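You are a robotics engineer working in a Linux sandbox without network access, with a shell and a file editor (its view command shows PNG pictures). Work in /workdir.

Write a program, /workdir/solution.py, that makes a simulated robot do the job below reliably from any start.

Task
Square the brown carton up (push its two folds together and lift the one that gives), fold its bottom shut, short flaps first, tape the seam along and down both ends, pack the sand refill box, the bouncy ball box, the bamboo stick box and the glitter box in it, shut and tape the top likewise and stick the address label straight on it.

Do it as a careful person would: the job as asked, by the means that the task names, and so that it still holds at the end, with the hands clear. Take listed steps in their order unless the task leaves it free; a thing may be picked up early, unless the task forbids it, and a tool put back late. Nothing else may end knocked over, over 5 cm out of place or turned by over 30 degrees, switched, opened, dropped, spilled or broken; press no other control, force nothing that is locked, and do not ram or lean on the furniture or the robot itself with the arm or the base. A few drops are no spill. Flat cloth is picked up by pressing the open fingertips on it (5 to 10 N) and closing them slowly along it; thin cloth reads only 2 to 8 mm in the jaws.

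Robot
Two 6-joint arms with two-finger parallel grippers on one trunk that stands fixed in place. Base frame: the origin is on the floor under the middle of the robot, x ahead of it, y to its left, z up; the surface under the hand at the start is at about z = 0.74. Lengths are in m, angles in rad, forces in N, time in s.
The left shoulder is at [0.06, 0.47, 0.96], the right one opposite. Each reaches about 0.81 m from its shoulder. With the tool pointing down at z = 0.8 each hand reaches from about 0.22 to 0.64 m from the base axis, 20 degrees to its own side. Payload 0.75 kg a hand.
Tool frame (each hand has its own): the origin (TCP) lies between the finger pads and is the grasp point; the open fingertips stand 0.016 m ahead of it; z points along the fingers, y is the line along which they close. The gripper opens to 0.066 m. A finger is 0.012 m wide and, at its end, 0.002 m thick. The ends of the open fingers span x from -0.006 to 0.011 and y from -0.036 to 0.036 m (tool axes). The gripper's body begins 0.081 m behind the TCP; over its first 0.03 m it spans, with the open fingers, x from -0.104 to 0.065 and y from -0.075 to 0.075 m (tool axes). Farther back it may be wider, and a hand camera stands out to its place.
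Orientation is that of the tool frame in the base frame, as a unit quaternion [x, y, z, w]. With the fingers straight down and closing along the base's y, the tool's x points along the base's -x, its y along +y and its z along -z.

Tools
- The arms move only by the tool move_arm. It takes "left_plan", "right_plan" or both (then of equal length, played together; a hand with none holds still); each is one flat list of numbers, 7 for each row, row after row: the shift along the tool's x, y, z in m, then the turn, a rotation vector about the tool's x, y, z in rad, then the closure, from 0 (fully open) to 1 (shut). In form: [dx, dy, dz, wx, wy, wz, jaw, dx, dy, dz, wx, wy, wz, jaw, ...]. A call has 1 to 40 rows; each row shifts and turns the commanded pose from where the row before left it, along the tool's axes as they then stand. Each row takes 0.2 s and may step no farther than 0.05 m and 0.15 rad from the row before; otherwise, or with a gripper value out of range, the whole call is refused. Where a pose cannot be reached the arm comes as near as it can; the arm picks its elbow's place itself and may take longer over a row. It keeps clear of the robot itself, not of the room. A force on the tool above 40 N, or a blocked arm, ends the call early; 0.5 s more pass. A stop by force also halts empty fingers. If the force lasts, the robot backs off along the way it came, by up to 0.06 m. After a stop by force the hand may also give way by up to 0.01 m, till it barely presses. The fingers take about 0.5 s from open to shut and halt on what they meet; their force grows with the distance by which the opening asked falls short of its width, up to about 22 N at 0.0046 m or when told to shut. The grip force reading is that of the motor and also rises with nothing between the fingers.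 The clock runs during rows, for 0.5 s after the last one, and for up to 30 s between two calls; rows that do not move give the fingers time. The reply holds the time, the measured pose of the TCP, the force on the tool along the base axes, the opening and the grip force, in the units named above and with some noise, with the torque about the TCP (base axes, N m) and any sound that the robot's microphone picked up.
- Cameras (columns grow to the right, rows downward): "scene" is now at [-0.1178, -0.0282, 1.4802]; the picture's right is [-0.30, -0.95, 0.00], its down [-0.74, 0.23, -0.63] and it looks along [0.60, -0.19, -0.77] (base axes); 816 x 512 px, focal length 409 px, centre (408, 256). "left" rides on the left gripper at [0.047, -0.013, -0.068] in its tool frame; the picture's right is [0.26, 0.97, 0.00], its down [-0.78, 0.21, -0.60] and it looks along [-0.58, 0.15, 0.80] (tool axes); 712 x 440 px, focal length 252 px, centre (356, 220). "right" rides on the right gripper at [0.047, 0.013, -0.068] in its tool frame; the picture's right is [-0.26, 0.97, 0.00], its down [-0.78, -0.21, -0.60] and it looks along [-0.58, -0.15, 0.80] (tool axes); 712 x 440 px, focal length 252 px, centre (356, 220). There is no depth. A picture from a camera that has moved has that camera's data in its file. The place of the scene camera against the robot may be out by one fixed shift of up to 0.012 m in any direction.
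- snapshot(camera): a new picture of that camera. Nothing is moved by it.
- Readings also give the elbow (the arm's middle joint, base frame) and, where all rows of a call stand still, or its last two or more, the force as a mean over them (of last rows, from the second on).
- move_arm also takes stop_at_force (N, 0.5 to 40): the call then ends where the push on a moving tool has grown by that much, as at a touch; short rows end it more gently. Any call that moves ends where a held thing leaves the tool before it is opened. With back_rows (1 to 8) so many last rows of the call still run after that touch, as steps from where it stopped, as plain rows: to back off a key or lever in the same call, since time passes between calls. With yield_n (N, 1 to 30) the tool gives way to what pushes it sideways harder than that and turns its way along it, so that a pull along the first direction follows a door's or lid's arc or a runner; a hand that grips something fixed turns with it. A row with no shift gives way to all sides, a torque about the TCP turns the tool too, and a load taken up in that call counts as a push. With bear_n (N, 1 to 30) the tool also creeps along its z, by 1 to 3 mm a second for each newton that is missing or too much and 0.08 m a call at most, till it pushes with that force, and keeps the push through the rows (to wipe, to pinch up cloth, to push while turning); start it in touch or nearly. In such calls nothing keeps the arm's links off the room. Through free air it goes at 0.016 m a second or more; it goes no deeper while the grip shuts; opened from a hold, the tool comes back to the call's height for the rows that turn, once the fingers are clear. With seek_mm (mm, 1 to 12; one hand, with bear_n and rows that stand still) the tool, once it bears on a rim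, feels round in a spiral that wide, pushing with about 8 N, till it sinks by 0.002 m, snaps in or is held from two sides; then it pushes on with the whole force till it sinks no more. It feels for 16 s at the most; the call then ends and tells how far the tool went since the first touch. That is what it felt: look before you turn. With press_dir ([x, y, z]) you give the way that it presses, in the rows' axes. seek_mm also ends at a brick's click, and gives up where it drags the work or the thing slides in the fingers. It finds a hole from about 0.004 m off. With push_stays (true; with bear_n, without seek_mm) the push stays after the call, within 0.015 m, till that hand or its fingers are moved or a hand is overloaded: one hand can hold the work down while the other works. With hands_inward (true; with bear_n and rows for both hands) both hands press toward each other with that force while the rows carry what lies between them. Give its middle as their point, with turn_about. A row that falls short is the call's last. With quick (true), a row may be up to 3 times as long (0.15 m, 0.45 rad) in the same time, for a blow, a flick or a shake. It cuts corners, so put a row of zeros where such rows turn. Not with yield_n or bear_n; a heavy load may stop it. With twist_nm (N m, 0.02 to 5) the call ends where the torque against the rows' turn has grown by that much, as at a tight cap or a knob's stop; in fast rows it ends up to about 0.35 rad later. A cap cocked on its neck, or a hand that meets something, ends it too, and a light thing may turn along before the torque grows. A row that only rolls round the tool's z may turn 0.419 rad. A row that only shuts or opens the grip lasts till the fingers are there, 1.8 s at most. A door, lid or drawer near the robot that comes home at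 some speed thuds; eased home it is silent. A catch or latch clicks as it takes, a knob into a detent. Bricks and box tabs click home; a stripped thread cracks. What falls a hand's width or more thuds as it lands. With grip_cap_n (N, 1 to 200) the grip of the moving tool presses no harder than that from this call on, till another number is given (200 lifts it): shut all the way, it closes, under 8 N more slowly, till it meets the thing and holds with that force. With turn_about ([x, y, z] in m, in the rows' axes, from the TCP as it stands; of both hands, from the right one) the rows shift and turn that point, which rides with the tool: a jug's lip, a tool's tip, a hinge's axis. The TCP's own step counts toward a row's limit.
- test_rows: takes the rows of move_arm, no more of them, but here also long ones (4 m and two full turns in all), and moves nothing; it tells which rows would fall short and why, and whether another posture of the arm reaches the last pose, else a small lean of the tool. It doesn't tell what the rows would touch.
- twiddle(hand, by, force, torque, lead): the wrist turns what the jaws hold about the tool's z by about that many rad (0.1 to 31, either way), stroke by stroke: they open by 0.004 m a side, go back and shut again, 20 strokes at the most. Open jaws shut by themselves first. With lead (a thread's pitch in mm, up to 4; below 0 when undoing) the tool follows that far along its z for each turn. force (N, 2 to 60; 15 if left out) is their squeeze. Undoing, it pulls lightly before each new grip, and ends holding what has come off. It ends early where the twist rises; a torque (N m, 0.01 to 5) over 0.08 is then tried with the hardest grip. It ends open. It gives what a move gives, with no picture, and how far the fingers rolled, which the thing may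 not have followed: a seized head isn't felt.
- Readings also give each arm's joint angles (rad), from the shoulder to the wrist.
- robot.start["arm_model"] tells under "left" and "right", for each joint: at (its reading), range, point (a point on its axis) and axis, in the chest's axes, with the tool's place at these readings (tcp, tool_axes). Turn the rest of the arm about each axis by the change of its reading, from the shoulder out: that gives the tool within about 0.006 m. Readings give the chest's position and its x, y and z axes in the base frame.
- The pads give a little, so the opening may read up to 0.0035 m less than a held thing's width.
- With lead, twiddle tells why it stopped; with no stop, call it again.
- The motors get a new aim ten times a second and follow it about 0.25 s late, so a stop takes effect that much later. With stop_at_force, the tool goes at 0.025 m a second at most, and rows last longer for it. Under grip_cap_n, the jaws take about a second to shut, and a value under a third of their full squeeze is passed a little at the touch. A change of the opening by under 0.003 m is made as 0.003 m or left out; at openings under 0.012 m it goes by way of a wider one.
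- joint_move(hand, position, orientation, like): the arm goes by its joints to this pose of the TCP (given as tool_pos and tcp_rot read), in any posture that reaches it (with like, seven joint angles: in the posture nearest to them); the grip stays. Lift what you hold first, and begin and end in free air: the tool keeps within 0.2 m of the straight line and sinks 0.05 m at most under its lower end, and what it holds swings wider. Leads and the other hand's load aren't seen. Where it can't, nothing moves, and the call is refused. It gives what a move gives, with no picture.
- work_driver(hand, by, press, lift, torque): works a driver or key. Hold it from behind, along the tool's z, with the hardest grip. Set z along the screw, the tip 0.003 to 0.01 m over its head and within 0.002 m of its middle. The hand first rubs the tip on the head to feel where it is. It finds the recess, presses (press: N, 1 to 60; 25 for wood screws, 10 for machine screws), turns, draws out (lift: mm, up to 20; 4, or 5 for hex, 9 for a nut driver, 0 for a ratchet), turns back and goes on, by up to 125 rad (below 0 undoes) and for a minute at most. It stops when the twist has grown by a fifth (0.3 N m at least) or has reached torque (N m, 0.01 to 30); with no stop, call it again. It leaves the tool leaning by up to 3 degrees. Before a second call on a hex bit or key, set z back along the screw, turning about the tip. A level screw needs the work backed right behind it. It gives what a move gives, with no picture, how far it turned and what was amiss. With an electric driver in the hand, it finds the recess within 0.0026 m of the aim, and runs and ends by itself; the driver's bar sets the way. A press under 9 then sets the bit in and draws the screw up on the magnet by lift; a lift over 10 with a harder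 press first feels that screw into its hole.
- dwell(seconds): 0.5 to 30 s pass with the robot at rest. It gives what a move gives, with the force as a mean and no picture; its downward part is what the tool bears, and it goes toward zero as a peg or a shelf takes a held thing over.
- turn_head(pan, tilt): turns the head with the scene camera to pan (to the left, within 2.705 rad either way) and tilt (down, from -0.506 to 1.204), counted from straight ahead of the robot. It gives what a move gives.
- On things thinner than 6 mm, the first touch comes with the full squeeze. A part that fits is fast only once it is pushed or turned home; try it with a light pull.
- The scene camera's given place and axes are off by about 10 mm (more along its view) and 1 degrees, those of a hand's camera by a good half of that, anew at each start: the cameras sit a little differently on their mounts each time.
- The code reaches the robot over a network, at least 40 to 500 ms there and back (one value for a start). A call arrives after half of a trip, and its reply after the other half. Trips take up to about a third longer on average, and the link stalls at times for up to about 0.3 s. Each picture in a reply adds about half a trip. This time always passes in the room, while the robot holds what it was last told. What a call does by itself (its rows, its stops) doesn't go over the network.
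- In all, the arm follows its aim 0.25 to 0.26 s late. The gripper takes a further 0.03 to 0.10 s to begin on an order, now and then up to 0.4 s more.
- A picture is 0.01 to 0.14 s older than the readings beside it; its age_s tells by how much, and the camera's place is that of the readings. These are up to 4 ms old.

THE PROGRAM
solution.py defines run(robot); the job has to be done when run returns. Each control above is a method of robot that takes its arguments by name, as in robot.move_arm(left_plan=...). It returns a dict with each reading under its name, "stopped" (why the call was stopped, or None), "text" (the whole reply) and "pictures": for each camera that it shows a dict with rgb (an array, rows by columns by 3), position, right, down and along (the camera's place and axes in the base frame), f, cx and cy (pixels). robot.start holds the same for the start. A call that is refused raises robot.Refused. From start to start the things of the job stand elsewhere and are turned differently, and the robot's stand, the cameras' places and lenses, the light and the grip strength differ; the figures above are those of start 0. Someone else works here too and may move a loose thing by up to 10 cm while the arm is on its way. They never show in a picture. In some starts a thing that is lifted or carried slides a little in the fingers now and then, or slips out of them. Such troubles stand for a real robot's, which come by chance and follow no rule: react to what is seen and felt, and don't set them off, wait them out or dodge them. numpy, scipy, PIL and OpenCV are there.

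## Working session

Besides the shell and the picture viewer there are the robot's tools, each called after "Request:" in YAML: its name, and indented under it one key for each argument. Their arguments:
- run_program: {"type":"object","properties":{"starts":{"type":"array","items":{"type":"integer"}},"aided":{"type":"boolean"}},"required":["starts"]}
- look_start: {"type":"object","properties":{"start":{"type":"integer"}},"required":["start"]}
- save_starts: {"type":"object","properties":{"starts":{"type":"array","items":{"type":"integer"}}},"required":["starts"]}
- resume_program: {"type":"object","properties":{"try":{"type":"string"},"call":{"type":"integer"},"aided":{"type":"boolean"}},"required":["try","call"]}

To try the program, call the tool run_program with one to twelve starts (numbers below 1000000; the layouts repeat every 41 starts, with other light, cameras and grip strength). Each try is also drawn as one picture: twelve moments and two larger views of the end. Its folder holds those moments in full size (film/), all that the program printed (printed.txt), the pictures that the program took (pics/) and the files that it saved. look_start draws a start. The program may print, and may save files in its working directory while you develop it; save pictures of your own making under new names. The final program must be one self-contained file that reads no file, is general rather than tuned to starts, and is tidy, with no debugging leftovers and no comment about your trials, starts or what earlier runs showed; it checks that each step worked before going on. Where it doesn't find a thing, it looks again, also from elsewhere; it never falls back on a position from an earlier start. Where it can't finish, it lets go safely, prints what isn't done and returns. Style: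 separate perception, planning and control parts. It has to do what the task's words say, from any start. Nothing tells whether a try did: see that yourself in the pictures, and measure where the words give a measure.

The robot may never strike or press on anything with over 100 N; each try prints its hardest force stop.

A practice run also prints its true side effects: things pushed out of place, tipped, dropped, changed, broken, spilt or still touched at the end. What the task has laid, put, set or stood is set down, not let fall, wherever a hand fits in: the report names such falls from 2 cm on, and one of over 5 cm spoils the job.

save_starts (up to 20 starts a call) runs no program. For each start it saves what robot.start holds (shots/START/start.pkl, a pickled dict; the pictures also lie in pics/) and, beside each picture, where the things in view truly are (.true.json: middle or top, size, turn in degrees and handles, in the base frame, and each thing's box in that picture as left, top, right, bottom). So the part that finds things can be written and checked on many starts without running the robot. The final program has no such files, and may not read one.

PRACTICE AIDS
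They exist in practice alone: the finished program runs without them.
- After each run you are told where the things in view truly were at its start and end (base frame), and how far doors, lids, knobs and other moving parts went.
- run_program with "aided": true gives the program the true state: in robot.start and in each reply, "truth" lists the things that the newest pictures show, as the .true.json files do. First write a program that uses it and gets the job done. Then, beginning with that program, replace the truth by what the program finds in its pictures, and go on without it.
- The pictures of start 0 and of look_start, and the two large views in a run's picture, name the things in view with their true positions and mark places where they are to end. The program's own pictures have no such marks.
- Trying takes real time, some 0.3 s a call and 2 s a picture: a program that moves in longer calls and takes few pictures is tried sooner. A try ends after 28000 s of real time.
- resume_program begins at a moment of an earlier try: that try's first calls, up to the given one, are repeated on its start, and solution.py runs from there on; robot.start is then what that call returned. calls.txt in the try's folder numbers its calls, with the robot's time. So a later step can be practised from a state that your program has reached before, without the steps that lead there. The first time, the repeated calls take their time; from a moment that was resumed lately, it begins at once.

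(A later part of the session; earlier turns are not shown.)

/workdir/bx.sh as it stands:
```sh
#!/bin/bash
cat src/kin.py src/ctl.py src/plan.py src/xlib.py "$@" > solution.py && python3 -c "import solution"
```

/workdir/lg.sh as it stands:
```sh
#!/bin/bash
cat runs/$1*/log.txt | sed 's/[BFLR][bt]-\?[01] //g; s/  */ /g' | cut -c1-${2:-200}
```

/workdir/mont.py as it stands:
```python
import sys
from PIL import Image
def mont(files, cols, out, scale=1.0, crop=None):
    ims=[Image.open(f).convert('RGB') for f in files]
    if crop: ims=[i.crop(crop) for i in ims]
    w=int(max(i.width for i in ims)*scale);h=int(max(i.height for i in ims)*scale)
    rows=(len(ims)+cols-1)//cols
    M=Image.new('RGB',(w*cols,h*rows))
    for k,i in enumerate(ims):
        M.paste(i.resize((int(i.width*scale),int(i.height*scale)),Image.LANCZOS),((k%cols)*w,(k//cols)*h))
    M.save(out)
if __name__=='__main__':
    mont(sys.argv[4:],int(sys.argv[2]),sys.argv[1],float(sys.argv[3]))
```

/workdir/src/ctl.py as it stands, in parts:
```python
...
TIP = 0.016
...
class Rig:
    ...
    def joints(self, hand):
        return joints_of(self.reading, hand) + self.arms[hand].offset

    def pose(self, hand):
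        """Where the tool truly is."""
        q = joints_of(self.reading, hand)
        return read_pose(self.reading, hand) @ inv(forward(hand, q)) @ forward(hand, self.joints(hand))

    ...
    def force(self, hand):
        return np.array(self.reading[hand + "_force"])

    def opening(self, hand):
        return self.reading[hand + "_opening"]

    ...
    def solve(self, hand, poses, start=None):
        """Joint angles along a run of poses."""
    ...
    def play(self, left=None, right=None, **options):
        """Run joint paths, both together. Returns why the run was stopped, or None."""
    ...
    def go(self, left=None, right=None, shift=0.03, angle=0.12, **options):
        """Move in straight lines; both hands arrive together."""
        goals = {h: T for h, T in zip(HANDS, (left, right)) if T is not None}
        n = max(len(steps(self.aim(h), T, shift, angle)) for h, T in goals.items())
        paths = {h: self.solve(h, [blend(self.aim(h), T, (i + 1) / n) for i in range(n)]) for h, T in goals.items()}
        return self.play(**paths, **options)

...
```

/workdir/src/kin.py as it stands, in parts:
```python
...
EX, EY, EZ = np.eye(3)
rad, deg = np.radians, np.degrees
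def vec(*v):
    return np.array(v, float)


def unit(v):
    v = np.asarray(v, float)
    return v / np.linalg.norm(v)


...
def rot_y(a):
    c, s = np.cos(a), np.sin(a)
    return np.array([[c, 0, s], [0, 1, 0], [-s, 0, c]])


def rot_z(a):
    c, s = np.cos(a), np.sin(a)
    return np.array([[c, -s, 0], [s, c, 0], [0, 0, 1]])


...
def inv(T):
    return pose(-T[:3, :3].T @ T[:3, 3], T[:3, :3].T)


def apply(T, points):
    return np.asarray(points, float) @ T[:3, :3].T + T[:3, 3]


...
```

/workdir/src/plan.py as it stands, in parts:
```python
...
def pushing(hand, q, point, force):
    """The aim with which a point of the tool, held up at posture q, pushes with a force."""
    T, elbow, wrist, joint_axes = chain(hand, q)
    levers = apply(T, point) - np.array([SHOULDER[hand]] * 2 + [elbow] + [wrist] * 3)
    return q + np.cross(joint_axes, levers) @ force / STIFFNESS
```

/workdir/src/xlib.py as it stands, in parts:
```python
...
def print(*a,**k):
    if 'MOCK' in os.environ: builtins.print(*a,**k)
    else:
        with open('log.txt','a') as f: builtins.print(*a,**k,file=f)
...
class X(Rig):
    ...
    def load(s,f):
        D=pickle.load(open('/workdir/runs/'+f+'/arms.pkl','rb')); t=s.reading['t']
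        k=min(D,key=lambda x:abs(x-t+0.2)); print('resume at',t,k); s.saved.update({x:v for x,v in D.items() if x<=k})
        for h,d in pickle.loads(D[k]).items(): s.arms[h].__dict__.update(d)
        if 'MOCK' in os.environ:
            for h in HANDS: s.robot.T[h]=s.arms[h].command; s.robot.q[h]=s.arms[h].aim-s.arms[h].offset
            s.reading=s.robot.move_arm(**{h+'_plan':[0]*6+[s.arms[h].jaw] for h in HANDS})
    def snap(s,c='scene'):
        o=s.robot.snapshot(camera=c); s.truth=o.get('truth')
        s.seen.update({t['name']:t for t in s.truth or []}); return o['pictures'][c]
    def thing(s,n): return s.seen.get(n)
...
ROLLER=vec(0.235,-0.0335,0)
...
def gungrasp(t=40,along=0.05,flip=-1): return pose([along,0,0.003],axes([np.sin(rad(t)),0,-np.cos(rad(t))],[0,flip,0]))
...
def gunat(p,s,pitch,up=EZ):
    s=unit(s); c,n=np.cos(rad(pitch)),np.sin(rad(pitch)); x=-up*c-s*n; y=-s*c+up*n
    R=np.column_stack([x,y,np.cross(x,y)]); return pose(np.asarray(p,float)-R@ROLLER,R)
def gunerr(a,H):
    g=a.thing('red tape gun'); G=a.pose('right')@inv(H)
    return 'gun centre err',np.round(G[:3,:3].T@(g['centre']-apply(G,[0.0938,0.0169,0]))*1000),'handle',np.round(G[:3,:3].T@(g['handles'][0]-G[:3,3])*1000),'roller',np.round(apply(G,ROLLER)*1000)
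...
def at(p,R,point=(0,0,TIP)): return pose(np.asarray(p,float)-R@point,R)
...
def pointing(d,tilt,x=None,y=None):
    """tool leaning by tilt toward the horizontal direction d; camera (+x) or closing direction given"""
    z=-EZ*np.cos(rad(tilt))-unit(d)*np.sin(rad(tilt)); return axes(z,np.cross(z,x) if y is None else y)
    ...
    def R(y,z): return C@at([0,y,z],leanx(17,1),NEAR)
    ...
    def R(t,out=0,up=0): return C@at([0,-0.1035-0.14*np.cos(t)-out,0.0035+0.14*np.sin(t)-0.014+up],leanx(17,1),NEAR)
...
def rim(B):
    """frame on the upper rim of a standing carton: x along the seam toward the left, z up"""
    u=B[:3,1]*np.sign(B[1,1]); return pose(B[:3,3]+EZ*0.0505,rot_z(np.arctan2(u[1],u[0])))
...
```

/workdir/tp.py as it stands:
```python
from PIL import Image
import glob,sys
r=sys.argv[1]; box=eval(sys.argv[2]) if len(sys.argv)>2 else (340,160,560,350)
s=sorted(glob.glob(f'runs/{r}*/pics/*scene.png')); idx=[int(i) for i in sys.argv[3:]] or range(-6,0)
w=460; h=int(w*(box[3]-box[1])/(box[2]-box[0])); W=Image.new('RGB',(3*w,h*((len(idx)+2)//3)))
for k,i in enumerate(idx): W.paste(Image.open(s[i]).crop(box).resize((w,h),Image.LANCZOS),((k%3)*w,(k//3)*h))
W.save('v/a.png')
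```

```bash
cd /workdir && cat src/x10.py src/x13.py src/x14.py; cat an3.py an4.py cam.py an7.py
```

```text
def run(robot):
    n=which(robot); a=X(robot,OFFS[n]); a.theta=rad(2)
    a.state(); movebox(a,'glitter box',{12:(0.53,0.18),21:(0.42,0.19),24:(0.54,0.19)}[n],rad(0 if n==12 else 90))
    for dz in (0,0.002,-0.002):
        if squeeze(a,ground(*carton(a)),dz): break
    else: return
    B,th=carton(a)
    if 'MOCK' in os.environ: th=rad(50); B=pose([0.448,-0.135,0.797])
    if th<rad(30): return
    B,th=overbend(a,ground(B,th),th)
    if 'MOCK' in os.environ: B=pose([0.448,-0.09,0.8135])
    elif abs(deg(th)-90)>8: return
    up=shifted(B,[0,0,0.078]); c=vec(0.41,-0.12,0); R=rot_z(rad(40))@rot_y(np.pi/2)
    carry(a,B,[up,pose(c+EZ*0.892,R),pose(c+EZ*0.862,R)],EZ,{'left':(35,35),'right':(35,-25)}); carton(a)
def run(robot):
    a=X(robot); a.load('024_start12'); a.theta=rad(75)
    B,th=carton(a); M=pose([0.418,-0.113,0.861],rot_z(rad(40))@rot_y(np.pi/2))
    if 'MOCK' in os.environ: th=rad(75); B=M; a.seen['glitter box']['centre']=[0.528,0.179,0.756]
    S=rim(B); u=S[:3,0]; print('rim',S)
    F=S@pose([0.07*np.cos(th),0.07*np.sin(th),0]); Q=F@pose([0,-0.07,0])   # front wall is at +y of the rim frame; Q = rim frame of the squared carton
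    a.set_jaw('left',0.04); a.set_jaw('right',0)
    def L(z): return at(apply(F,[0.03,0,z]),pointing(u,35,x=u),(0,0,0))
    def P(f,r=0.045,off=0.008): o=-EX; return Q@at(arc(o,0.1,0.0035,f,r,off)+0.015*EY,pointing(EY,25,y=EY*np.cos(rad(25))-EZ*np.sin(rad(25))))
    def P(f,r=0.045,off=0.008): o=-EX; return Q@at(arc(o,0.1,0.0035,f,r,off)+0.015*EY,pointing(o,25,x=-o))
    a.prepare(blocks(a,B,th),left=[L(0.1),L(0.05)],right=[P(-50),P(0),P(45),P(90),P(130)]); a.settle(*HANDS)
    a.go(left=L(0.05),shift=0.015); a.settle('left'); a.grip(left=0); carton(a); hands(a); print(a.opening('left'))
    for f in (-20,-5,10,25,45,70,90):
        a.go(right=P(f),shift=0.008); carton(a); hands(a)
    a.snap('right'); a.snap('left')
    a.play(right=a.line('right',P(60),P(30),P(0))); carton(a)
    a.play(right=a.line('right',P(30),P(60),P(90),P(110),P(130),shift=0.012)); carton(a); hands(a)
    a.play(right=a.line('right',P(110),P(90),P(60),P(30))); carton(a)
    a.play(right=a.line('right',P(60),P(90),P(110),P(130),shift=0.012)); a.robot.dwell(seconds=20); carton(a)
    a.play(right=a.line('right',P(110),P(90),P(60),P(30))); carton(a)
    a.grip(left=0.04); a.go(left=L(0.1)); carton(a); a.robot.dwell(seconds=20); carton(a)
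def run(robot):
    a=X(robot); a.load('032_start12'); a.theta=rad(90)
    B,th=carton(a); M=pose([0.378,-0.073,0.861],rot_z(rad(45))@rot_y(np.pi/2))
    if 'MOCK' in os.environ: th=rad(90); B=M; a.seen['glitter box']['centre']=[0.528,0.179,0.756]
    S=rim(B); H=gungrasp(); bl=blocks(a,B,th,(0.105,0.1205))
    fetch(a,H,bl); bl=blocks(a,B,th,(0.105,0.1205))
    def L(z,x=0.06): return S@at([x,0,z],pointing(EX,66,x=EX))
    def G(x,z,p): return S@gunat([x,0,z],EX,p)@H
    a.set_jaw('left',1)
    way=[G(-0.14,-0.045,-12),G(-0.1155,-0.045,-12),G(-0.11,0.008,-5),G(-0.05,0.012,5),G(0.03,0.012,25),G(0.11,0.008,50),G(0.1155,-0.045,58),G(0.1155,-0.045,35)]
    a.prepare(bl,left=[L(0.08),L(0)],right=way); a.settle(*HANDS); a.snap(); print(*gunerr(a,H))
    a.go(left=L(0.03),shift=0.01); a.set_jaw('left',0.05); a.go(left=L(-0.004),shift=0.006); carton(a); hands(a)
    def show(): extra(a); R=apply(inv(S)@a.pose('right')@inv(H),ROLLER); print('   roller',np.round(R*1000),'F',np.round(S[:3,:3].T@a.force('right')),'Fl',np.round(S[:3,:3].T@a.force('left')),*gunerr(a,H)[1:4:2])
    for k in ((-0.12,-0.045,-12),(-0.11,-0.045,-12),(-0.11,-0.02,-12),(-0.11,0.0,-10)): a.go(right=G(*k),shift=0.005); show()
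    a.play(right=a.line('right',G(-0.108,0.006,-8),G(-0.10,0.008,-5),G(-0.08,0.008,0),shift=0.005)); show(); a.snap('left')
    for k in ((-0.05,0.008,5),(-0.01,0.008,10)): a.go(right=G(*k),shift=0.006); show()
    a.snap('left'); a.go(left=L(0.05,0.12)); show(); a.snap('left')
exec(open('src/kin.py').read()+open('src/ctl.py').read()); import pickle; tool_of=read_pose
from cam import *
from scipy.optimize import least_squares
from scipy.ndimage import map_coordinates, gaussian_filter
import glob
def campose(c): 
    R=np.array([c['right'],c['down'],c['along']]).T; u,s,v=np.linalg.svd(R); return pose(c['position'],u@v)
def pr(T,c,P):
    d=apply(inv(T),P); z=np.maximum(d[:,2],1e-3); return np.stack([c['cx']+c['f']*d[:,0]/z,c['cy']+c['f']*d[:,1]/z],1)
def model(m):
    a,b,yr,yl,ys,yw,ylw=m
    E=[((0.448+a,-0.14,.753),(0.448+a,-0.32,.753),(1,0,0)),((0.448-a,-0.14,.753),(0.448-a,-0.32,.753),(-1,0,0)),
       ((0.448+.055,yr,.753),(0.448+.115,yr,.753),(0,-1,0)),((0.448-.055,yr,.753),(0.448-.115,yr,.753),(0,-1,0)),
       ((0.448-.045,yw,.753),(0.448+.045,yw,.753),(0,-1,0)),
       ((0.448+.055,yl,.748),(0.448+.11,yl,.748),(0,1,0)),((0.448-.055,yl,.748),(0.448-.11,yl,.748),(0,1,0)),
       ((0.448+b,-0.12,.752),(0.448+b,0,.748),(1,0,0)),((0.448-b,-0.12,.752),(0.448-b,0,.748),(-1,0,0))]
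    P=[];N=[];D=[]
    for p,q,n in E:
        p=np.array(p);q=np.array(q)
        for t in np.linspace(0,1,12): P.append(p+(q-p)*t);N.append(n);D.append(unit(q-p))
    return np.array(P),np.array(N,float),np.array(D)
M0=[0.121,0.117,-0.327,0.004,0,-0.331,0]
def match(T,c,w,m=M0):
    P,N,D=model(m); uv=pr(T,c,P); t=pr(T,c,P+D*0.002)-uv; n=np.stack([t[:,1],-t[:,0]],1); n/=np.linalg.norm(n,axis=1)[:,None]
    n*=np.sign(((pr(T,c,P+N*0.002)-uv)*n).sum(1))[:,None]
    s=np.arange(-w-9,w+9.1,0.5); S=uv[:,None]+n[:,None]*s[None,:,None]
    im=c['im']; f=lambda I:map_coordinates(I,[S[...,1]-.5,S[...,0]-.5],order=1,cval=np.nan)
    B=f(im[...,0]-im[...,2]); C=f((im[...,0]-im[...,1])/(im[...,0]+im[...,1]+20))
    g=np.nan_to_num(B[:,16:-20]-B[:,20:-16]); ok=(C[:,10:-26]>0.04)&(C[:,36:]<-0.03)
    g=np.where(ok,g,0); i=g.argmax(1); good=g.max(1)>15
    return good,uv+n*s[i+18][:,None],n
out={}
for d in sorted(glob.glob('runs/009*')):
    log,rec=pickle.load(open(d+'/sysid.pkl','rb')); L=[]
    for h,c,o in rec:
        c['im']=gaussian_filter(c['rgb'].astype(float),(0.7,0.7,0)); T0=campose(c); x=np.zeros(6)
        F=lambda x:T0@pose(x[:3],turn(x[3:]))
        P=model(M0)[0]
        for w in (50,35,20,10,5):
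            g,uv,n=match(F(x),c,w)
            r=least_squares(lambda x:np.r_[((pr(F(x),c,P[g])-uv[g])*n[g]).sum(1),x[:3]/0.01,x[3:]/0.05],x,loss='soft_l1',f_scale=w/10); x=r.x
        L.append((h,c,o,T0,g,uv,n,F(x)))
    out[d]=L
for L in out.values():
    for l in L: l[1].pop('im');l[1].pop('rgb')
pickle.dump(out,open('v/cal.pkl','wb'))
for d,L in out.items():
    for h,c,o,T0,g,uv,n,T in L[::2]:
        if h=='scene': print(d[-2:],h,g.sum(),(T[:3,3]-T0[:3,3])*1000,deg(turn_of(T[:3,:3]@T0[:3,:3].T))); continue
        A=tool_of(o,h); B=T@inv(T0)@A; D=inv(A)@B
        if d.endswith('21'): print(h[0],g.sum(),'base',np.round((B[:3,3]-A[:3,3])*1000),deg(turn_of(B[:3,:3]@A[:3,:3].T)).round(1),'tool',np.round(D[:3,3]*1000),deg(turn_of(D[:3,:3])).round(1))
exec(open('an3.py').read().split('out={}')[0])
out=pickle.load(open('v/cal.pkl','rb'))
def grav(h,q):
    T,e,w,ax=chain(h,q); S=SHOULDER[h]
    ms=[((S+e)/2,0.8),((e+w)/2,0.75),(w+0.09*T[:3,2]-0.015*T[:3,0],0.75)]
    org=[S,S,e,e,w,w]; first=[0,0,1,1,2,2]
    return np.array([sum(np.cross(p-org[j],[0,0,-9.81*m])@ax[j] for p,m in ms[first[j]:]) for j in range(6)])
def fit(use):
  tot=[]
  for d,L in out.items():
    for h in HANDS:
        S=[l for l in L if l[0]==h and l[4].sum()>35]
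        pre=[(joints_of(o,h),inv(tool_of(o,h))@T0,grav(h,joints_of(o,h))) for _,c,o,T0,*r in S]
        P=model(M0)[0]
        sig=np.r_[[0.03]*6,[0.004]*3,[0.012]*3,[0.005]*3,[0.04]*3,[0.02]*6,[0.02]*6]*np.repeat(np.array(use)+1e-6,[6,6,6,6,6])
        def res(x,full=True):
            x=x*sig; R=[]
            for (q,C,tau),(_,c,o,T0,g,uv,n,_) in zip(pre,S):
                dq=x[:6]+x[18:24]*tau+x[24:30]*np.tanh(tau/0.05)
                T=tool_of(o,h)@inv(forward(h,q))@forward(h,q+dq)@pose(x[12:15],turn(x[15:18]))@C@pose(x[6:9],turn(x[9:12]))
                R.append(((pr(T,c,P[g])-uv[g])*n[g]).sum(1))
            return np.concatenate(R)
        r=least_squares(lambda x:np.r_[res(x),x*2],np.zeros(30),loss='soft_l1'); x=r.x*sig*1000
        print(d[-2:],h[0],'med px %.2f'%np.median(np.abs(res(r.x))),*[np.round(x[k*6:k*6+6]).astype(int) for k in range(5) if use[k]])
for use in ([1,1,0,0,0],): print(use); fit(use)
import json, numpy as np, cv2
from PIL import Image
def load(f):
    f=f.replace('.png','')
    c=json.load(open(f+'.json')); c={k:(np.array(v,float) if isinstance(v,list) else v) for k,v in c.items()}
    c['rgb']=np.array(Image.open(f+'.png').convert('RGB')); return c
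def ray(c,u,v): return c['along']+c['right']*(u-c['cx'])/c['f']+c['down']*(v-c['cy'])/c['f']
def hit(c,u,v,z):
    d=ray(c,u,v); return c['position']+d*(z-c['position'][2])/d[2]
def proj(c,P):
    d=np.asarray(P,float)-c['position']; z=d@c['along']
    return np.stack([c['cx']+c['f']*(d@c['right'])/z,c['cy']+c['f']*(d@c['down'])/z],-1)
def top(c,z,x0,x1,y0,y1,res=0.001,grid=0.05):
    X,Y=np.meshgrid(np.arange(x1,x0,-res),np.arange(y1,y0,-res),indexing='ij')
    uv=proj(c,np.stack([X,Y,X*0+z],-1)).astype(np.float32)
    im=cv2.remap(c['rgb'],uv[...,0]-.5,uv[...,1]-.5,cv2.INTER_CUBIC)
    if grid:
        for x in np.arange(np.ceil(x0/grid)*grid,x1,grid):
            r=int((x1-x)/res); im[min(r,len(im)-1),::3]=(0,0,255); cv2.putText(im,'%.2f'%x,(0,r),0,0.35,(255,255,0))
        for y in np.arange(np.ceil(y0/grid)*grid,y1,grid):
            r=int((y1-y)/res); im[::3,min(r,im.shape[1]-1)]=(0,0,255); cv2.putText(im,'%.2f'%y,(r,10),0,0.35,(255,255,0))
    return im
import json
for f in ('kin','ctl','plan'): exec(open(f'src/{f}.py').read())
np.set_printoptions(precision=2,suppress=True,linewidth=200)
def things(n): return {t['name']:t for c in('scene','left','right') for t in json.load(open(f'shots/{n}/pics/000_{c}.true.json'))['things']}
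if __name__=='__main__':
  print(JOINT_LOW,JOINT_HIGH)
  for n in range(0,31):
    g=things(n).get('red tape gun')
    if not g: print(n,'no gun'); continue
    G=pose(g['handles'][0],rot_z(rad(g['yaw']))); out=''
    for t in (40,44):
        T=G@pose([0.05,0,0.003],axes([np.sin(rad(t)),0,-np.cos(rad(t))],[0,-1,0]))
        for q in postures('right',T):
            if q[4]<0:
                w=follow('right',[T,shifted(T,[0,0,0.08])],q); out+=' %s %s'%(q[3:],None if w is None else w[-1][3:])
    print(n,np.array(g['handles'][0][:2]),g['yaw'],out)
```

View /workdir/start0/pics/000_scene.png

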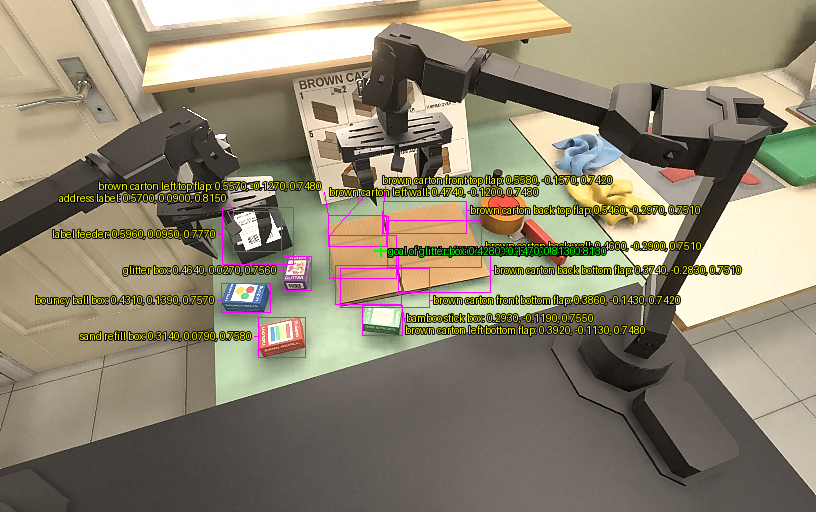

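```bash
cd /workdir && cat an11.py && ./lg.sh 044 220 | head -30 && cat > src/x23.py <<'EOF'
def run(robot):
    a=X(robot); a.load('043_start12'); a.theta=rad(90)
    B=pose([0.372,-0.071,0.861],rot_z(rad(45.8))@rot_y(np.pi/2)); S=rim(B); H=gungrasp(); tipG=apply(inv(H),ROLLER)
    def G(x,z,p): return S@gunat([x,Y[0],z],EX,p)@H
    cur=[0.091,0.014,22,0,-6]; Y=[-0.006]; d=unit([0.5,-1,0]); qL=a.arms['left'].aim
    def L2(z): return S@at([0.016,-0.054,z],pointing(d,52,x=-d))
    def roll(*keys,step=0.006):
        K=[np.array(cur,float)]+[np.array(k,float) for k in keys]; cur[:]=keys[-1]
        W=[A+(Bq-A)*(i+1)/n for A,Bq in zip(K,K[1:]) for n in [max(1,int(np.ceil(max(np.abs(Bq-A)/[step,step,5,2,2]))))] for i in range(n)]
        Q=a.solve('right',[G(*w[:3]) for w in W])
        a.play(right=[pushing('right',q,tipG,S[:3,:3]@vec(w[3],0,w[4])) for q,w in zip(Q,W)],left=[pushing('left',qL,[0,0,TIP],S[:3,:3]@vec(-0.8*w[3],0,0)) for w in W]); R=show()
        if 'MOCK' not in os.environ: Y[0]=np.clip(Y[0]-0.6*R[1],-0.015,0.015)
        return R
    def show():
        a.snap(); Gn=inv(S)@a.pose('right')@inv(H); R=apply(Gn,ROLLER); c=a.thing('brown carton')
        print('t%.0f'%a.reading['t'],np.array(cur),'at',np.round(R*1000),'F',np.round(a.force('right')),'dq',np.round((a.joints('right')-a.arms['right'].aim)*1000),*gunerr(a,H)[1:4:2],np.round(apply(inv(S),c['centre'])*1000),a.opening('right')); return R
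    roll((0.095,0.02,30,0,0),(0.112,0.022,48,0,0),(0.128,0.012,62,0,0),(0.128,-0.008,62,0,0))
    roll((0.114,-0.008,62,0,0)); roll((0.114,-0.008,62,-4,0)); roll((0.114,-0.008,62,-9,0)); a.snap('left'); a.snap('right')
    roll((0.114,-0.026,62,-9,0)); roll((0.114,-0.045,62,-9,0)); a.snap('left'); a.snap('right')
    for p in (52,44,36,28,20):
        roll((0.114,-0.045,p,-4,0))
        if 'snap' in a.heard: break
    a.snap('right')
    roll((0.14,-0.045,30,0,0),(0.16,0.0,30,0,0),step=0.01); a.snap('right'); roll((0.16,0.06,30,0,0),step=0.02); a.go(left=L2(0.08)); a.snap('left')
EOF
./bx.sh src/x23.py && T0=374 timeout 100 python3 mock.py 12
```

```text
import numpy as np,itertools
from solution import *
import builtins; print=builtins.print
BL=[PLATFORM,block(np.eye(4),(0.2,-1,0),(1,1,0.74))]
def test(cx,cy,psi,flip,tilt,zr,p0=-55,p1=78):
    S=pose([cx,cy,zr],rot_z(rad(psi))); H=gungrasp(tilt,flip=flip)
    way=[S@gunat([x,0,z],EX,p)@H for x,z,p in((-0.135,-0.04,p0),(-0.1,-0.04,p0),(-0.1,0.0,p0),(-0.11,0.02,-15),(-0.1,0,-10),(0,0,10),(0.1,0,35),(0.11,0.02,p1),(0.125,0,p1),(0.095,-0.045,p1),(0.115,-0.045,42),(0.14,0.03,42))]
    best=(-9,0,0)
    for q in postures('right',way[0]):
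        w=follow('right',way,q)
        if w: best=max(best,(min(map(ease,w)),min(clearance(arm_balls('right',q),BL) for q in w[::2]),np.sign(q[4])))
    return best
if __name__=='__main__':
  for flip in (-1,1):
    for psi in (90,105,120,135,150):
        print('flip',flip,'psi',psi)
        for cx in (0.36,0.42,0.48):
            print('  ',cx,*[' | '.join('%5.2f %3.0f %s'%(b[0],b[1]*1000,'+-'[int(b[2]<0)]) if b[0]>-9 else '     .     ' for zr in (0.9115,0.847) for b in [test(cx,cy,psi,flip,40,zr)])+' ||' for cy in (-0.06,-0.14,-0.22,-0.3)])
resume at 374.0 373.9
t377 [ 0.128 -0.008 58. 0. 0. ] at [131. -3. -8.] F [-1. 5. 1.] dq [ 5. 13. -28. -2. 22. 7.] [-1. 2. 1.] [-1. 2. 5.] [0.321, -0.123]
t379 [ 0.116 -0.008 58. -5.5 0. ] at [111. 1. -9.] F [-3. 15. -5.] dq [ 14. 13. -16. 4. 13. 29.] [0. 1. 1.] [-0. 4. 5.] [0.321, -0.123]
t380 [ 0.116 -0.026 58. -5.5 0. ] at [111. -2. -23.] F [-3. 6. 1.] dq [ 11. 7. -20. 4. 9. 26.] [0. 1. 1.] [0. 3. 5.] [0.321, -0.123]
t382 [ 0.116 -0.045 58. -5.5 0. ] at [110. -0. -42.] F [-3. 7. 1.] dq [ 10. 11. -28. 3. 16. 25.] [-0. 0. 1.] [0. 4. 5.] [0.321, -0.123]
t383 [ 0.116 -0.045 48. -1.5 0. ] at [113. -2. -44.] F [-2. 21. -4.] dq [ 6. 16. -23. -6. 25. 17.] [ 1. -0. 1.] [1. 3. 6.] [0.321, -0.123]
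t384 [ 0.116 -0.045 42. -1.5 0. ] at [113. 0. -44.] F [-2. 20. -4.] dq [ 7. 11. -15. -4. 24. 16.] [-0. 1. 2.] [1. 3. 5.] [0.321, -0.123]
t386 [ 0.116 -0.045 36. -1.5 0. ] at [113. 1. -43.] F [-1. 19. -3.] dq [ 7. 5. -11. -0. 22. 17.] [0. 1. 1.] [0. 3. 5.] [0.321, -0.123]
t387 [ 0.116 -0.045 30. -1.5 0. ] at [116. 1. -45.] F [-2. 19. -3.] dq [12. 4. -6. -1. 17. 26.] [-0. 1. 1.] [-0. 4. 5.] [0.321, -0.123]
t388 [ 0.116 -0.045 24. -1.5 0. ] at [118. -1. -43.] F [-1. 18. -2.] dq [16. 4. -9. -3. 20. 31.] [-0. 1. 1.] [-0. 4. 5.] [0.321, -0.123]
t389 [ 0.116 -0.045 18. -1.5 0. ] at [121. 0. -40.] F [-1. 17. 0.] dq [ 21. -5. -10. -5. 25. 43.] [-0. 0. 1.] [-1. 3. 5.] [0.321, -0.123]
t392 [ 0.16 0.06 30. 0. 0. ] at [163. 2. 59.] F [ 0. -22. -14.] dq [12. -5. 11. -9. 11. 26.] [-0. 1. 1.] [-1. 4. 5.] [0.321, -0.123]
 t402.2 heard: snap
t409 > C[0.321, -0.123, 0.861] y-45.0 t90 Bb90 Bw90 Fb90 Lb90 Lw90 Rb90 Rw90 redtapegun[0.469, -0.454, 0.769] y4.0 t0 l[ 399 -6 1001]F[ 5 -4 -4] r[ 385 -473 832]F[ 8 0 -7]
[(np.float64(0.2203956384971236), 1), (np.float64(0.19548003025599575), -1)]
t425 label [0.608, 0.13, 0.815] [0.076, 0.114, 0.0] -90.0 0 hand [535. 129. 813.] 0.0299 [-0.2 1.7 -5.7] [0.634, 0.13, 0.777]
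t429 label [0.608, 0.13, 0.815] [0.076, 0.114, 0.0] -90.0 0 hand [564. 130. 813.] 0.0299 [ 6. -5.9 -7.8] [0.634, 0.13, 0.777]
t430 label [0.61, 0.13, 0.823] [0.076, 0.114, 0.0] -90.0 0 hand [567. 130. 829.] 0.0 [-1.8 0.8 -0.3] [0.634, 0.13, 0.777]
t431 label [0.598, 0.133, 0.83] [0.076, 0.114, 0.0] -89.0 25 hand [558. 132. 829.] 0.0 [11.2 -6.9 -1. ] [0.634, 0.13, 0.777]
t433 label [0.562, 0.133, 0.815] [0.076, 0.114, 0.0] -90.0 20 hand [521. 132. 818.] 0.0 [ 8.1 -8.2 -8.2] [0.634, 0.13, 0.777]
t435 label [0.534, 0.133, 0.828] [0.076, 0.114, 0.0] -90.0 12 hand [491. 133. 840.] 0.0 [ 7. -7.9 -7.5] [0.634, 0.13, 0.777]
t438 label [0.486, 0.132, 0.86] [0.076, 0.114, 0.0] -90.0 40 hand [451. 131. 890.] 0.0 [ 6.5 -9.2 -7.4] [0.634, 0.13, 0.777]

mock t 394 calls 15
```

Request:
resume_program:
  try: "043_start12"
  call: 238
  aided: true

```text
start 12: the program ran to its end; ended at 396 s after 34 calls; force stops 0; side effects: order gun is still touched; picture: runs/045_start12/film.png
truly, at the start (base frame, m): brown carton middle [0.448, -0.09, 0.742], turned -90.0 degrees; sand refill box middle [0.334, 0.169, 0.758], turned -137.0 degrees; brown carton inside top [0.403, -0.09, 0.813], turned -90.0 degrees; bouncy ball box middle [0.451, 0.213, 0.757], turned 78.0 degrees; bamboo stick box middle [0.372, 0.082, 0.755], turned -92.0 degrees; glitter box middle [0.512, 0.047, 0.756], turned 73.0 degrees; address label middle [0.608, 0.13, 0.815], turned -90.0 degrees; brown carton back wall middle [0.448, -0.23, 0.751], turned to 178.0 degrees (shut 90.0, open 0.0); brown carton back bottom flap middle [0.362, -0.23, 0.751], turned to 0.0 degrees (shut 90.0, open 0.0); brown carton back top flap middle [0.534, -0.23, 0.751], turned to 0.0 degrees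 (shut 90.0, open 0.0); brown carton front bottom flap middle [0.362, -0.09, 0.742], turned to 0.0 degrees (shut 90.0, open 0.0); brown carton left wall middle [0.448, -0.06, 0.748], turned to 2.0 degrees (shut 90.0, open 0.0); brown carton left bottom flap middle [0.366, -0.06, 0.748], turned to 0.0 degrees (shut 90.0, open 0.0); brown carton front top flap middle [0.534, -0.09, 0.742], turned to 0.0 degrees (shut 90.0, open 0.0); brown carton left top flap middle [0.53, -0.06, 0.748], turned to 0.0 degrees (shut 90.0, open 0.0); red tape gun middle [0.472, -0.453, 0.769], turned 5.0 degrees
truly, at the end (base frame, m): brown carton middle [0.321, -0.123, 0.861], turned -45.0 degrees; sand refill box middle [0.334, 0.169, 0.758], turned -137.0 degrees; brown carton inside top [0.373, -0.073, 0.906], turned -45.0 degrees; bouncy ball box middle [0.451, 0.214, 0.757], turned 78.0 degrees; bamboo stick box middle [0.366, 0.096, 0.755], turned -88.0 degrees; address label middle [0.608, 0.13, 0.815], turned -90.0 degrees; red tape gun middle [0.234, 0.058, 1.121], turned -41.0 degrees; brown carton back bottom flap middle [0.399, -0.048, 0.912], turned to 90.3 degrees (shut 90.0, open 0.0); brown carton left bottom flap middle [0.326, -0.026, 0.908], turned to 90.0 degrees (shut 90.0, open 0.0); brown carton front bottom flap middle [0.347, -0.098, 0.912], turned to 90.3 degrees (shut 90.0, open 0.0); brown carton back wall middle [0.424, -0.023, 0.861], turned to 90.3 degrees (shut 90.0, open 0.0); brown carton right bottom flap middle [0.419, -0.12, 0.908], turned to 90.0 degrees (shut 90.0, open 0.0); brown carton left wall middle [0.301, 0.0, 0.861], turned to 89.7 degrees (shut 90.0, open 0.0); brown carton right wall middle [0.444, -0.146, 0.861], turned to 89.7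 degrees (shut 90.0, open 0.0); brown carton back top flap middle [0.424, -0.023, 0.775], turned to 0.3 degrees (shut 90.0, open 0.0); brown carton left top flap middle [0.303, -0.002, 0.779], turned to 4.0 degrees (shut 90.0, open 0.0)
truly, parts that move: brown carton back wall turns from 90 (shut) to 0 (open) degrees: 178 at the start, 90.3 to 178 on the way, 90.3 at the end; brown carton back bottom flap turns from 90 (shut) to 0 (open) degrees: 0 at the start, 0 to 90.3 on the way, 90.3 at the end; brown carton back top flap turns from 90 (shut) to 0 (open) degrees: 0 at the start, 0 to 0.3 on the way, 0.3 at the end; brown carton front bottom flap turns from 90 (shut) to 0 (open) degrees: 0 at the start, 0 to 90.3 on the way, 90.3 at the end; brown carton left wall turns from 90 (shut) to 0 (open) degrees: 2 at the start, 2 to 89.7 on the way, 89.7 at the end; brown carton left bottom flap turns from 90 (shut) to 0 (open) degrees: 0 at the start, 0 to 90 on the way, 90 at the end; brown carton front top flap turns from 90 (shut) to 0 (open) degrees: 0 at the start, 0 to 1.3 on the way, 1 at the end; brown carton left top flap turns from 90 (shut) to 0 (open) degrees: 0 at the start, 0 to 4 on the way, 4 at the end
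```

```bash
cd /workdir && ./lg.sh 045 220; ls runs/045_start12/pics | grep -v scene | grep png; python3 - <<'EOF'
import glob
from mont import mont
f=[x for x in sorted(glob.glob('runs/045_start12/pics/*.png')) if 'scene' not in x][-7:]
print(f); mont(f,3,'v/a.png',0.7)
EOF
```

```text
resume at 374.0 373.9
t377 [ 0.128 -0.008 62. 0. 0. ] at [131. -4. -8.] F [-1. 6. 1.] dq [ 5. 11. -24. -1. 16. 6.] [-1. 1. 0.] [-1. 3. 5.] [ 0. 73. -50.] 0.0218
t379 [ 0.114 -0.008 62. 0. 0. ] at [117. -2. -12.] F [-5. 28. -5.] dq [ 4. 18. -26. -2. 17. 9.] [0. 1. 1.] [0. 3. 6.] [ 0. 73. -50.] 0.0218
t380 [ 0.114 -0.008 62. -4. 0. ] at [112. 1. -10.] F [-6. 28. -5.] dq [ 10. 15. -20. 3. 10. 22.] [1. 1. 1.] [1. 3. 5.] [ 0. 73. -50.] 0.0218
 t381.4 heard: rip
t381 [ 0.114 -0.008 62. -9. 0. ] at [107. 4. -7.] F [-6. 19. -2.] dq [ 23. 12. -16. 2. 7. 45.] [ 1. -1. 0.] [0. 6. 5.] [ 0. 73. -50.] 0.022
 t383.0 heard: rip
t383 [ 0.114 -0.026 62. -9. 0. ] at [105. 1. -19.] F [-5. 7. 0.] dq [ 19. 4. -24. 5. 7. 28.] [ 1. -2. 1.] [0. 6. 5.] [ 0. 73. -50.] 0.0222
 t384.5 heard: rip
t384 [ 0.114 -0.045 62. -9. 0. ] at [105. 0. -40.] F [-5. 7. -0.] dq [ 16. 8. -27. 9. 9. 27.] [ 1. -1. 1.] [-0. 6. 5.] [ 0. 73. -50.] 0.0222
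t386 [ 0.114 -0.045 52. -4. 0. ] at [104. -1. -42.] F [-3. 22. -6.] dq [ 7. 13. -19. -1. 24. 14.] [ 2. -1. 2.] [1. 7. 4.] [ 0. 73. -50.] 0.0222
t387 [ 0.114 -0.045 44. -4. 0. ] at [103. -3. -42.] F [-2. 21. -4.] dq [ 5. 9. -11. -4. 16. 21.] [ 2. -1. 2.] [1. 7. 4.] [ 0. 73. -50.] 0.0222
t388 [ 0.114 -0.045 36. -4. 0. ] at [106. 0. -44.] F [-2. 20. -3.] dq [ 13. 9. -10. -0. 16. 27.] [ 1. -1. 1.] [0. 7. 5.] [ 0. 73. -50.] 0.0222
t390 [ 0.114 -0.045 28. -4. 0. ] at [109. 2. -43.] F [-3. 19. -2.] dq [21. 4. -9. -2. 23. 39.] [ 0. -1. 1.] [-0. 6. 4.] [ 0. 73. -50.] 0.0222
t391 [ 0.114 -0.045 20. -4. 0. ] at [113. -2. -40.] F [-3. 19. 0.] dq [ 27. -0. -16. -3. 23. 43.] [ 1. -0. 2.] [-0. 6. 4.] [ 0. 73. -50.] 0.0222
t393 [ 0.16 0. 30. 0. 0. ] at [163. -0. -1.] F [ 2. -19. -10.] dq [11. 7. -6. -6. 18. 16.] [0. 0. 1.] [-0. 6. 4.] [ 0. 73. -50.] 0.022
 t394.7 heard: snap
t395 [ 0.16 0.06 30. 0. 0. ] at [164. 3. 62.] F [ 1. -22. -13.] dq [ 13. 2. -12. -7. 26. 15.] [0. 1. 1.] [0. 6. 4.] [ 0. 73. -50.] 0.022
296_left.png
297_right.png
302_left.png
303_right.png
314_right.png
317_right.png
321_left.png
['runs/045_start12/pics/296_left.png', 'runs/045_start12/pics/297_right.png', 'runs/045_start12/pics/302_left.png', 'runs/045_start12/pics/303_right.png', 'runs/045_start12/pics/314_right.png', 'runs/045_start12/pics/317_right.png', 'runs/045_start12/pics/321_left.png']
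```

View /workdir/v/a.png

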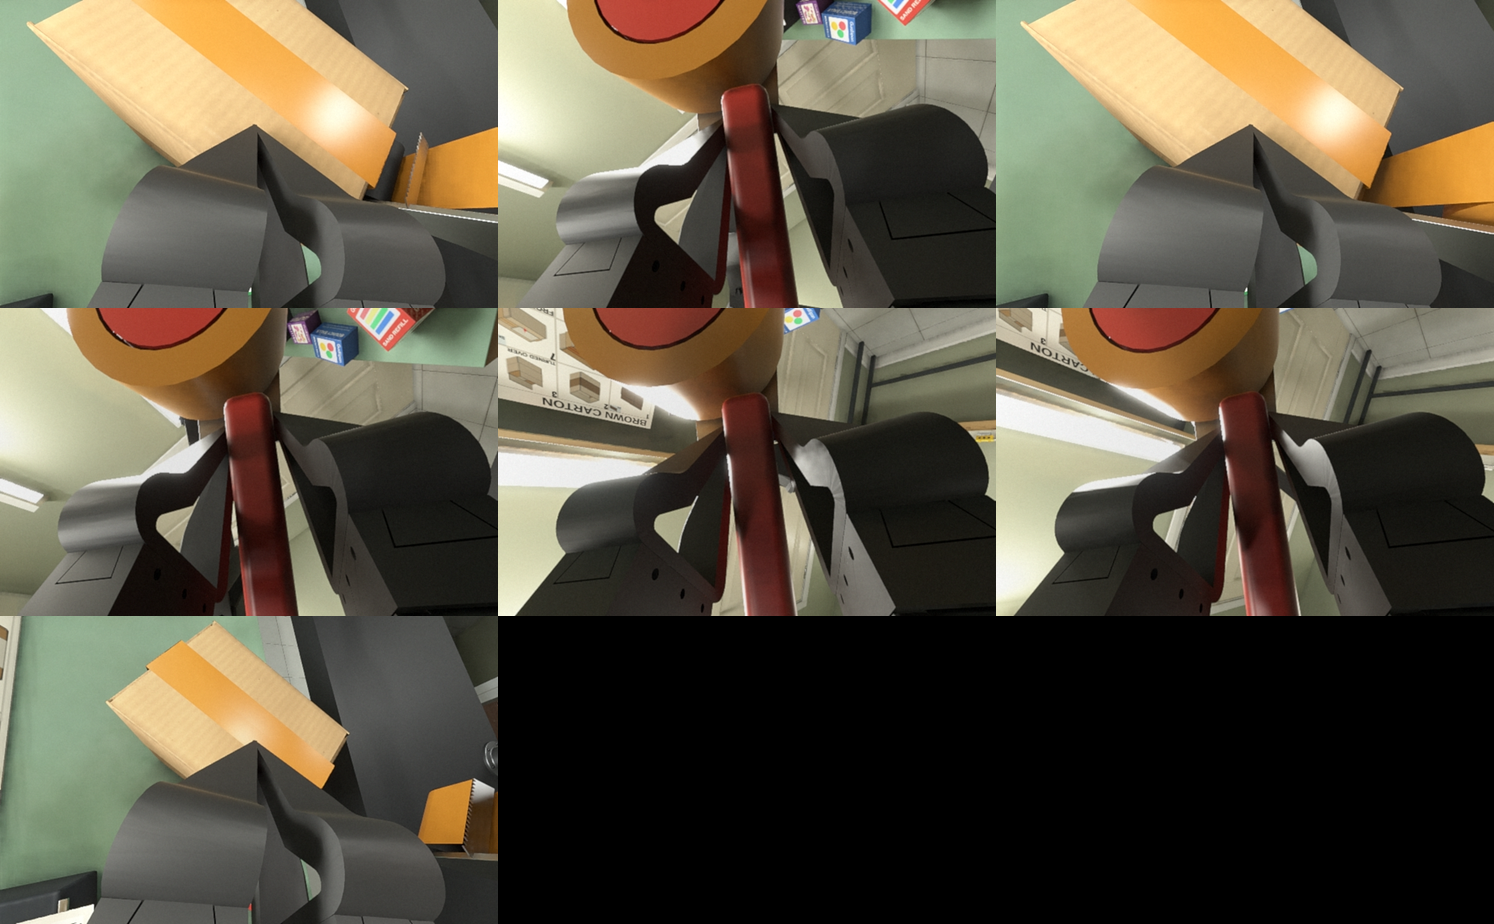

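```bash
cd /workdir && ls runs/045_start12/film runs/045_start12; python3 tp.py 045 "(280,130,520,330)" -9 -8 -7 -3 -2 -1; grep -h -B1 -A1 "snap" runs/0[34]*/log.txt | cut -c1-150 | head -60
```

```text
runs/045_start12:
arms.pkl
calls.txt
film
film.png
log.txt
pics
printed.txt
solution.py

runs/045_start12/film:
00_374s.png
01_374s.png
02_379s.png
03_380s.png
04_381s.png
05_385s.png
06_386s.png
07_389s.png
08_390s.png
09_391s.png
10_395s.png
11_396s.png
t382 [] Bb90 Lb90 Rb90 Fb90 [([0.326, -0.126, 0.861], -44.0)]
['heard: snap']
   roller [114.   1. -21.] F [-17.  14.  -6.] Fl [-2. -1. 15.] [0. 1. 0.] [0. 2. 5.]
--
t360 cmd [-70.  -3.   0.] at [-94.   5.   0.] F [-10. -14.   1.] dq [-18. -16.  10. -38.   4. -31.] Jx [50.  1.  6. 29. 10. 14.] Jz [  0. -50. -44.   
   t361.5 heard: snap
   t376.5 heard: rip
--
t380 cmd [50. -3. -0.] at [48. -2. 10.] F [-9. 12. -4.] dq [ 12.  -9.  -4. -21.  21.   3.] Jx [ 51.  -2. -19.  19. -25.  13.] Jz [  0. -46. -33. -23. 
   t383.6 heard: snap
t384 cmd [90. -3.  0.] at [90. -2.  9.] F [-14.  11.  -4.] dq [  9.   2. -17. -14.  24.  -7.] Jx [ 51.  -3. -19.  12. -22.  11.] Jz [  0. -44. -23. -2
--
t389 [0.16, 0.06, 34, 0, 0] at [164.   2.  59.] F [  0.   1. -12.] dq [ 13.  15. -21. -12.  23.  12.] [4. 2. 3.] [4. 4. 4.] [0.267, -0.064]
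   t400.1 heard: snap
t406   > C[0.267, -0.064, 0.861] y-50.0 t90 Bb90 Bw90 Fb90 Ft1 Lb90 Lw90 Rb90 Rw90 redtapegun[0.476, -0.452, 0.769] y4.0 t0  l[ 400   -5 1002]F[ 4 -3 
--
t388 [ 0.118 -0.042 42.    -2.     0.   ] at [117. -11. -33.] Y-9 dq [  8.   2. -26.  -3.  11.   1.] [0. 1. 1.] [0. 3. 4.] [0.329, -0.132]
   t390.3 heard: snap
t390 [ 0.16  0.06 34.    0.    0.  ] at [165.   0.  66.] Y-2 dq [ 17.  -2. -10. -15.  14.  12.] [-1.  3.  1.] [-0.  4.  4.] [0.329, -0.132]
--
t392 [ 0.16  0.06 30.    0.    0.  ] at [163.   2.  59.] F [  0. -22. -14.] dq [12. -5. 11. -9. 11. 26.] [-0.  1.  1.] [-1.  4.  5.] [0.321, -0.123]
   t402.2 heard: snap
t409   > C[0.321, -0.123, 0.861] y-45.0 t90 Bb90 Bt0 Bw90 Fb90 Lb90 Lw90 Rb90 Rw90 redtapegun[0.469, -0.454, 0.769] y4.0 t0  l[ 399   -6 1001]F[ 5 -4 
--
t393 [ 0.16  0.   30.    0.    0.  ] at [163.  -0.  -1.] F [  2. -19. -10.] dq [11.  7. -6. -6. 18. 16.] [0. 0. 1.] [-0.  6.  4.] [  0.  73. -50.] 0.0
   t394.7 heard: snap
t395 [ 0.16  0.06 30.    0.    0.  ] at [164.   3.  62.] F [  1. -22. -13.] dq [ 13.   2. -12.  -7.  26.  15.] [0. 1. 1.] [0. 6. 4.] [  0.  73. -50.] 
```

View /workdir/v/a.png

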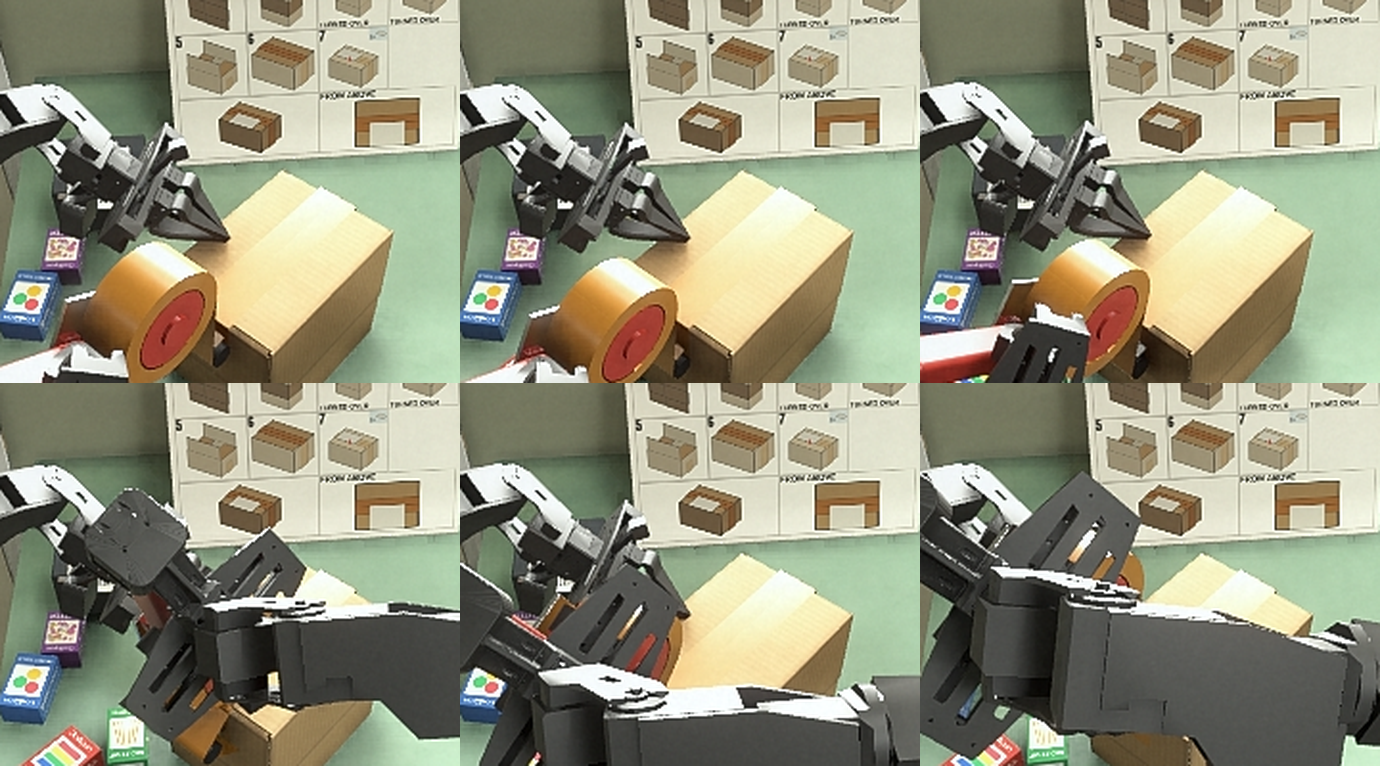

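```bash
cd /workdir && python3 - <<'EOF'
import json,glob
from PIL import Image
d=json.load(open('shots/12/pics/000_scene.true.json')); print([k for k in d]); 
for t in d['things']:
    if 'label' in t['name'] or 'inside' in t['name'] or 'gun' in t['name']: print(t)
for k in d:
    if k!='things': print(k,d[k])
from cam import *
c=load('runs/045_start12/pics/'+sorted(f for f in __import__('os').listdir('runs/045_start12/pics') if f.endswith('scene.png'))[-8])
Image.fromarray(c['rgb']).crop((350,40,540,225)).resize((950,925),Image.LANCZOS).save('v/a.png')
EOF
```

```text
['time_s', 'things']
{'name': 'brown carton inside', 'top': [0.403, -0.09, 0.813], 'size': [0.188, 0.128], 'yaw': -90.0}
{'name': 'address label', 'centre': [0.608, 0.13, 0.815], 'size': [0.076, 0.114, 0.0], 'yaw': -90.0, 'tilt': 0, 'foot_top_z': [0.814, 0.816], 'box': [315, 220, 347, 240]}
{'name': 'red tape gun', 'centre': [0.472, -0.453, 0.769], 'size': [0.307, 0.125, 0.058], 'yaw': 5.0, 'tilt': 0, 'foot_top_z': [0.74, 0.798], 'handles': [[0.38, -0.478, 0.769]], 'box': [538, 209, 618, 314]}
time_s 0.0
```

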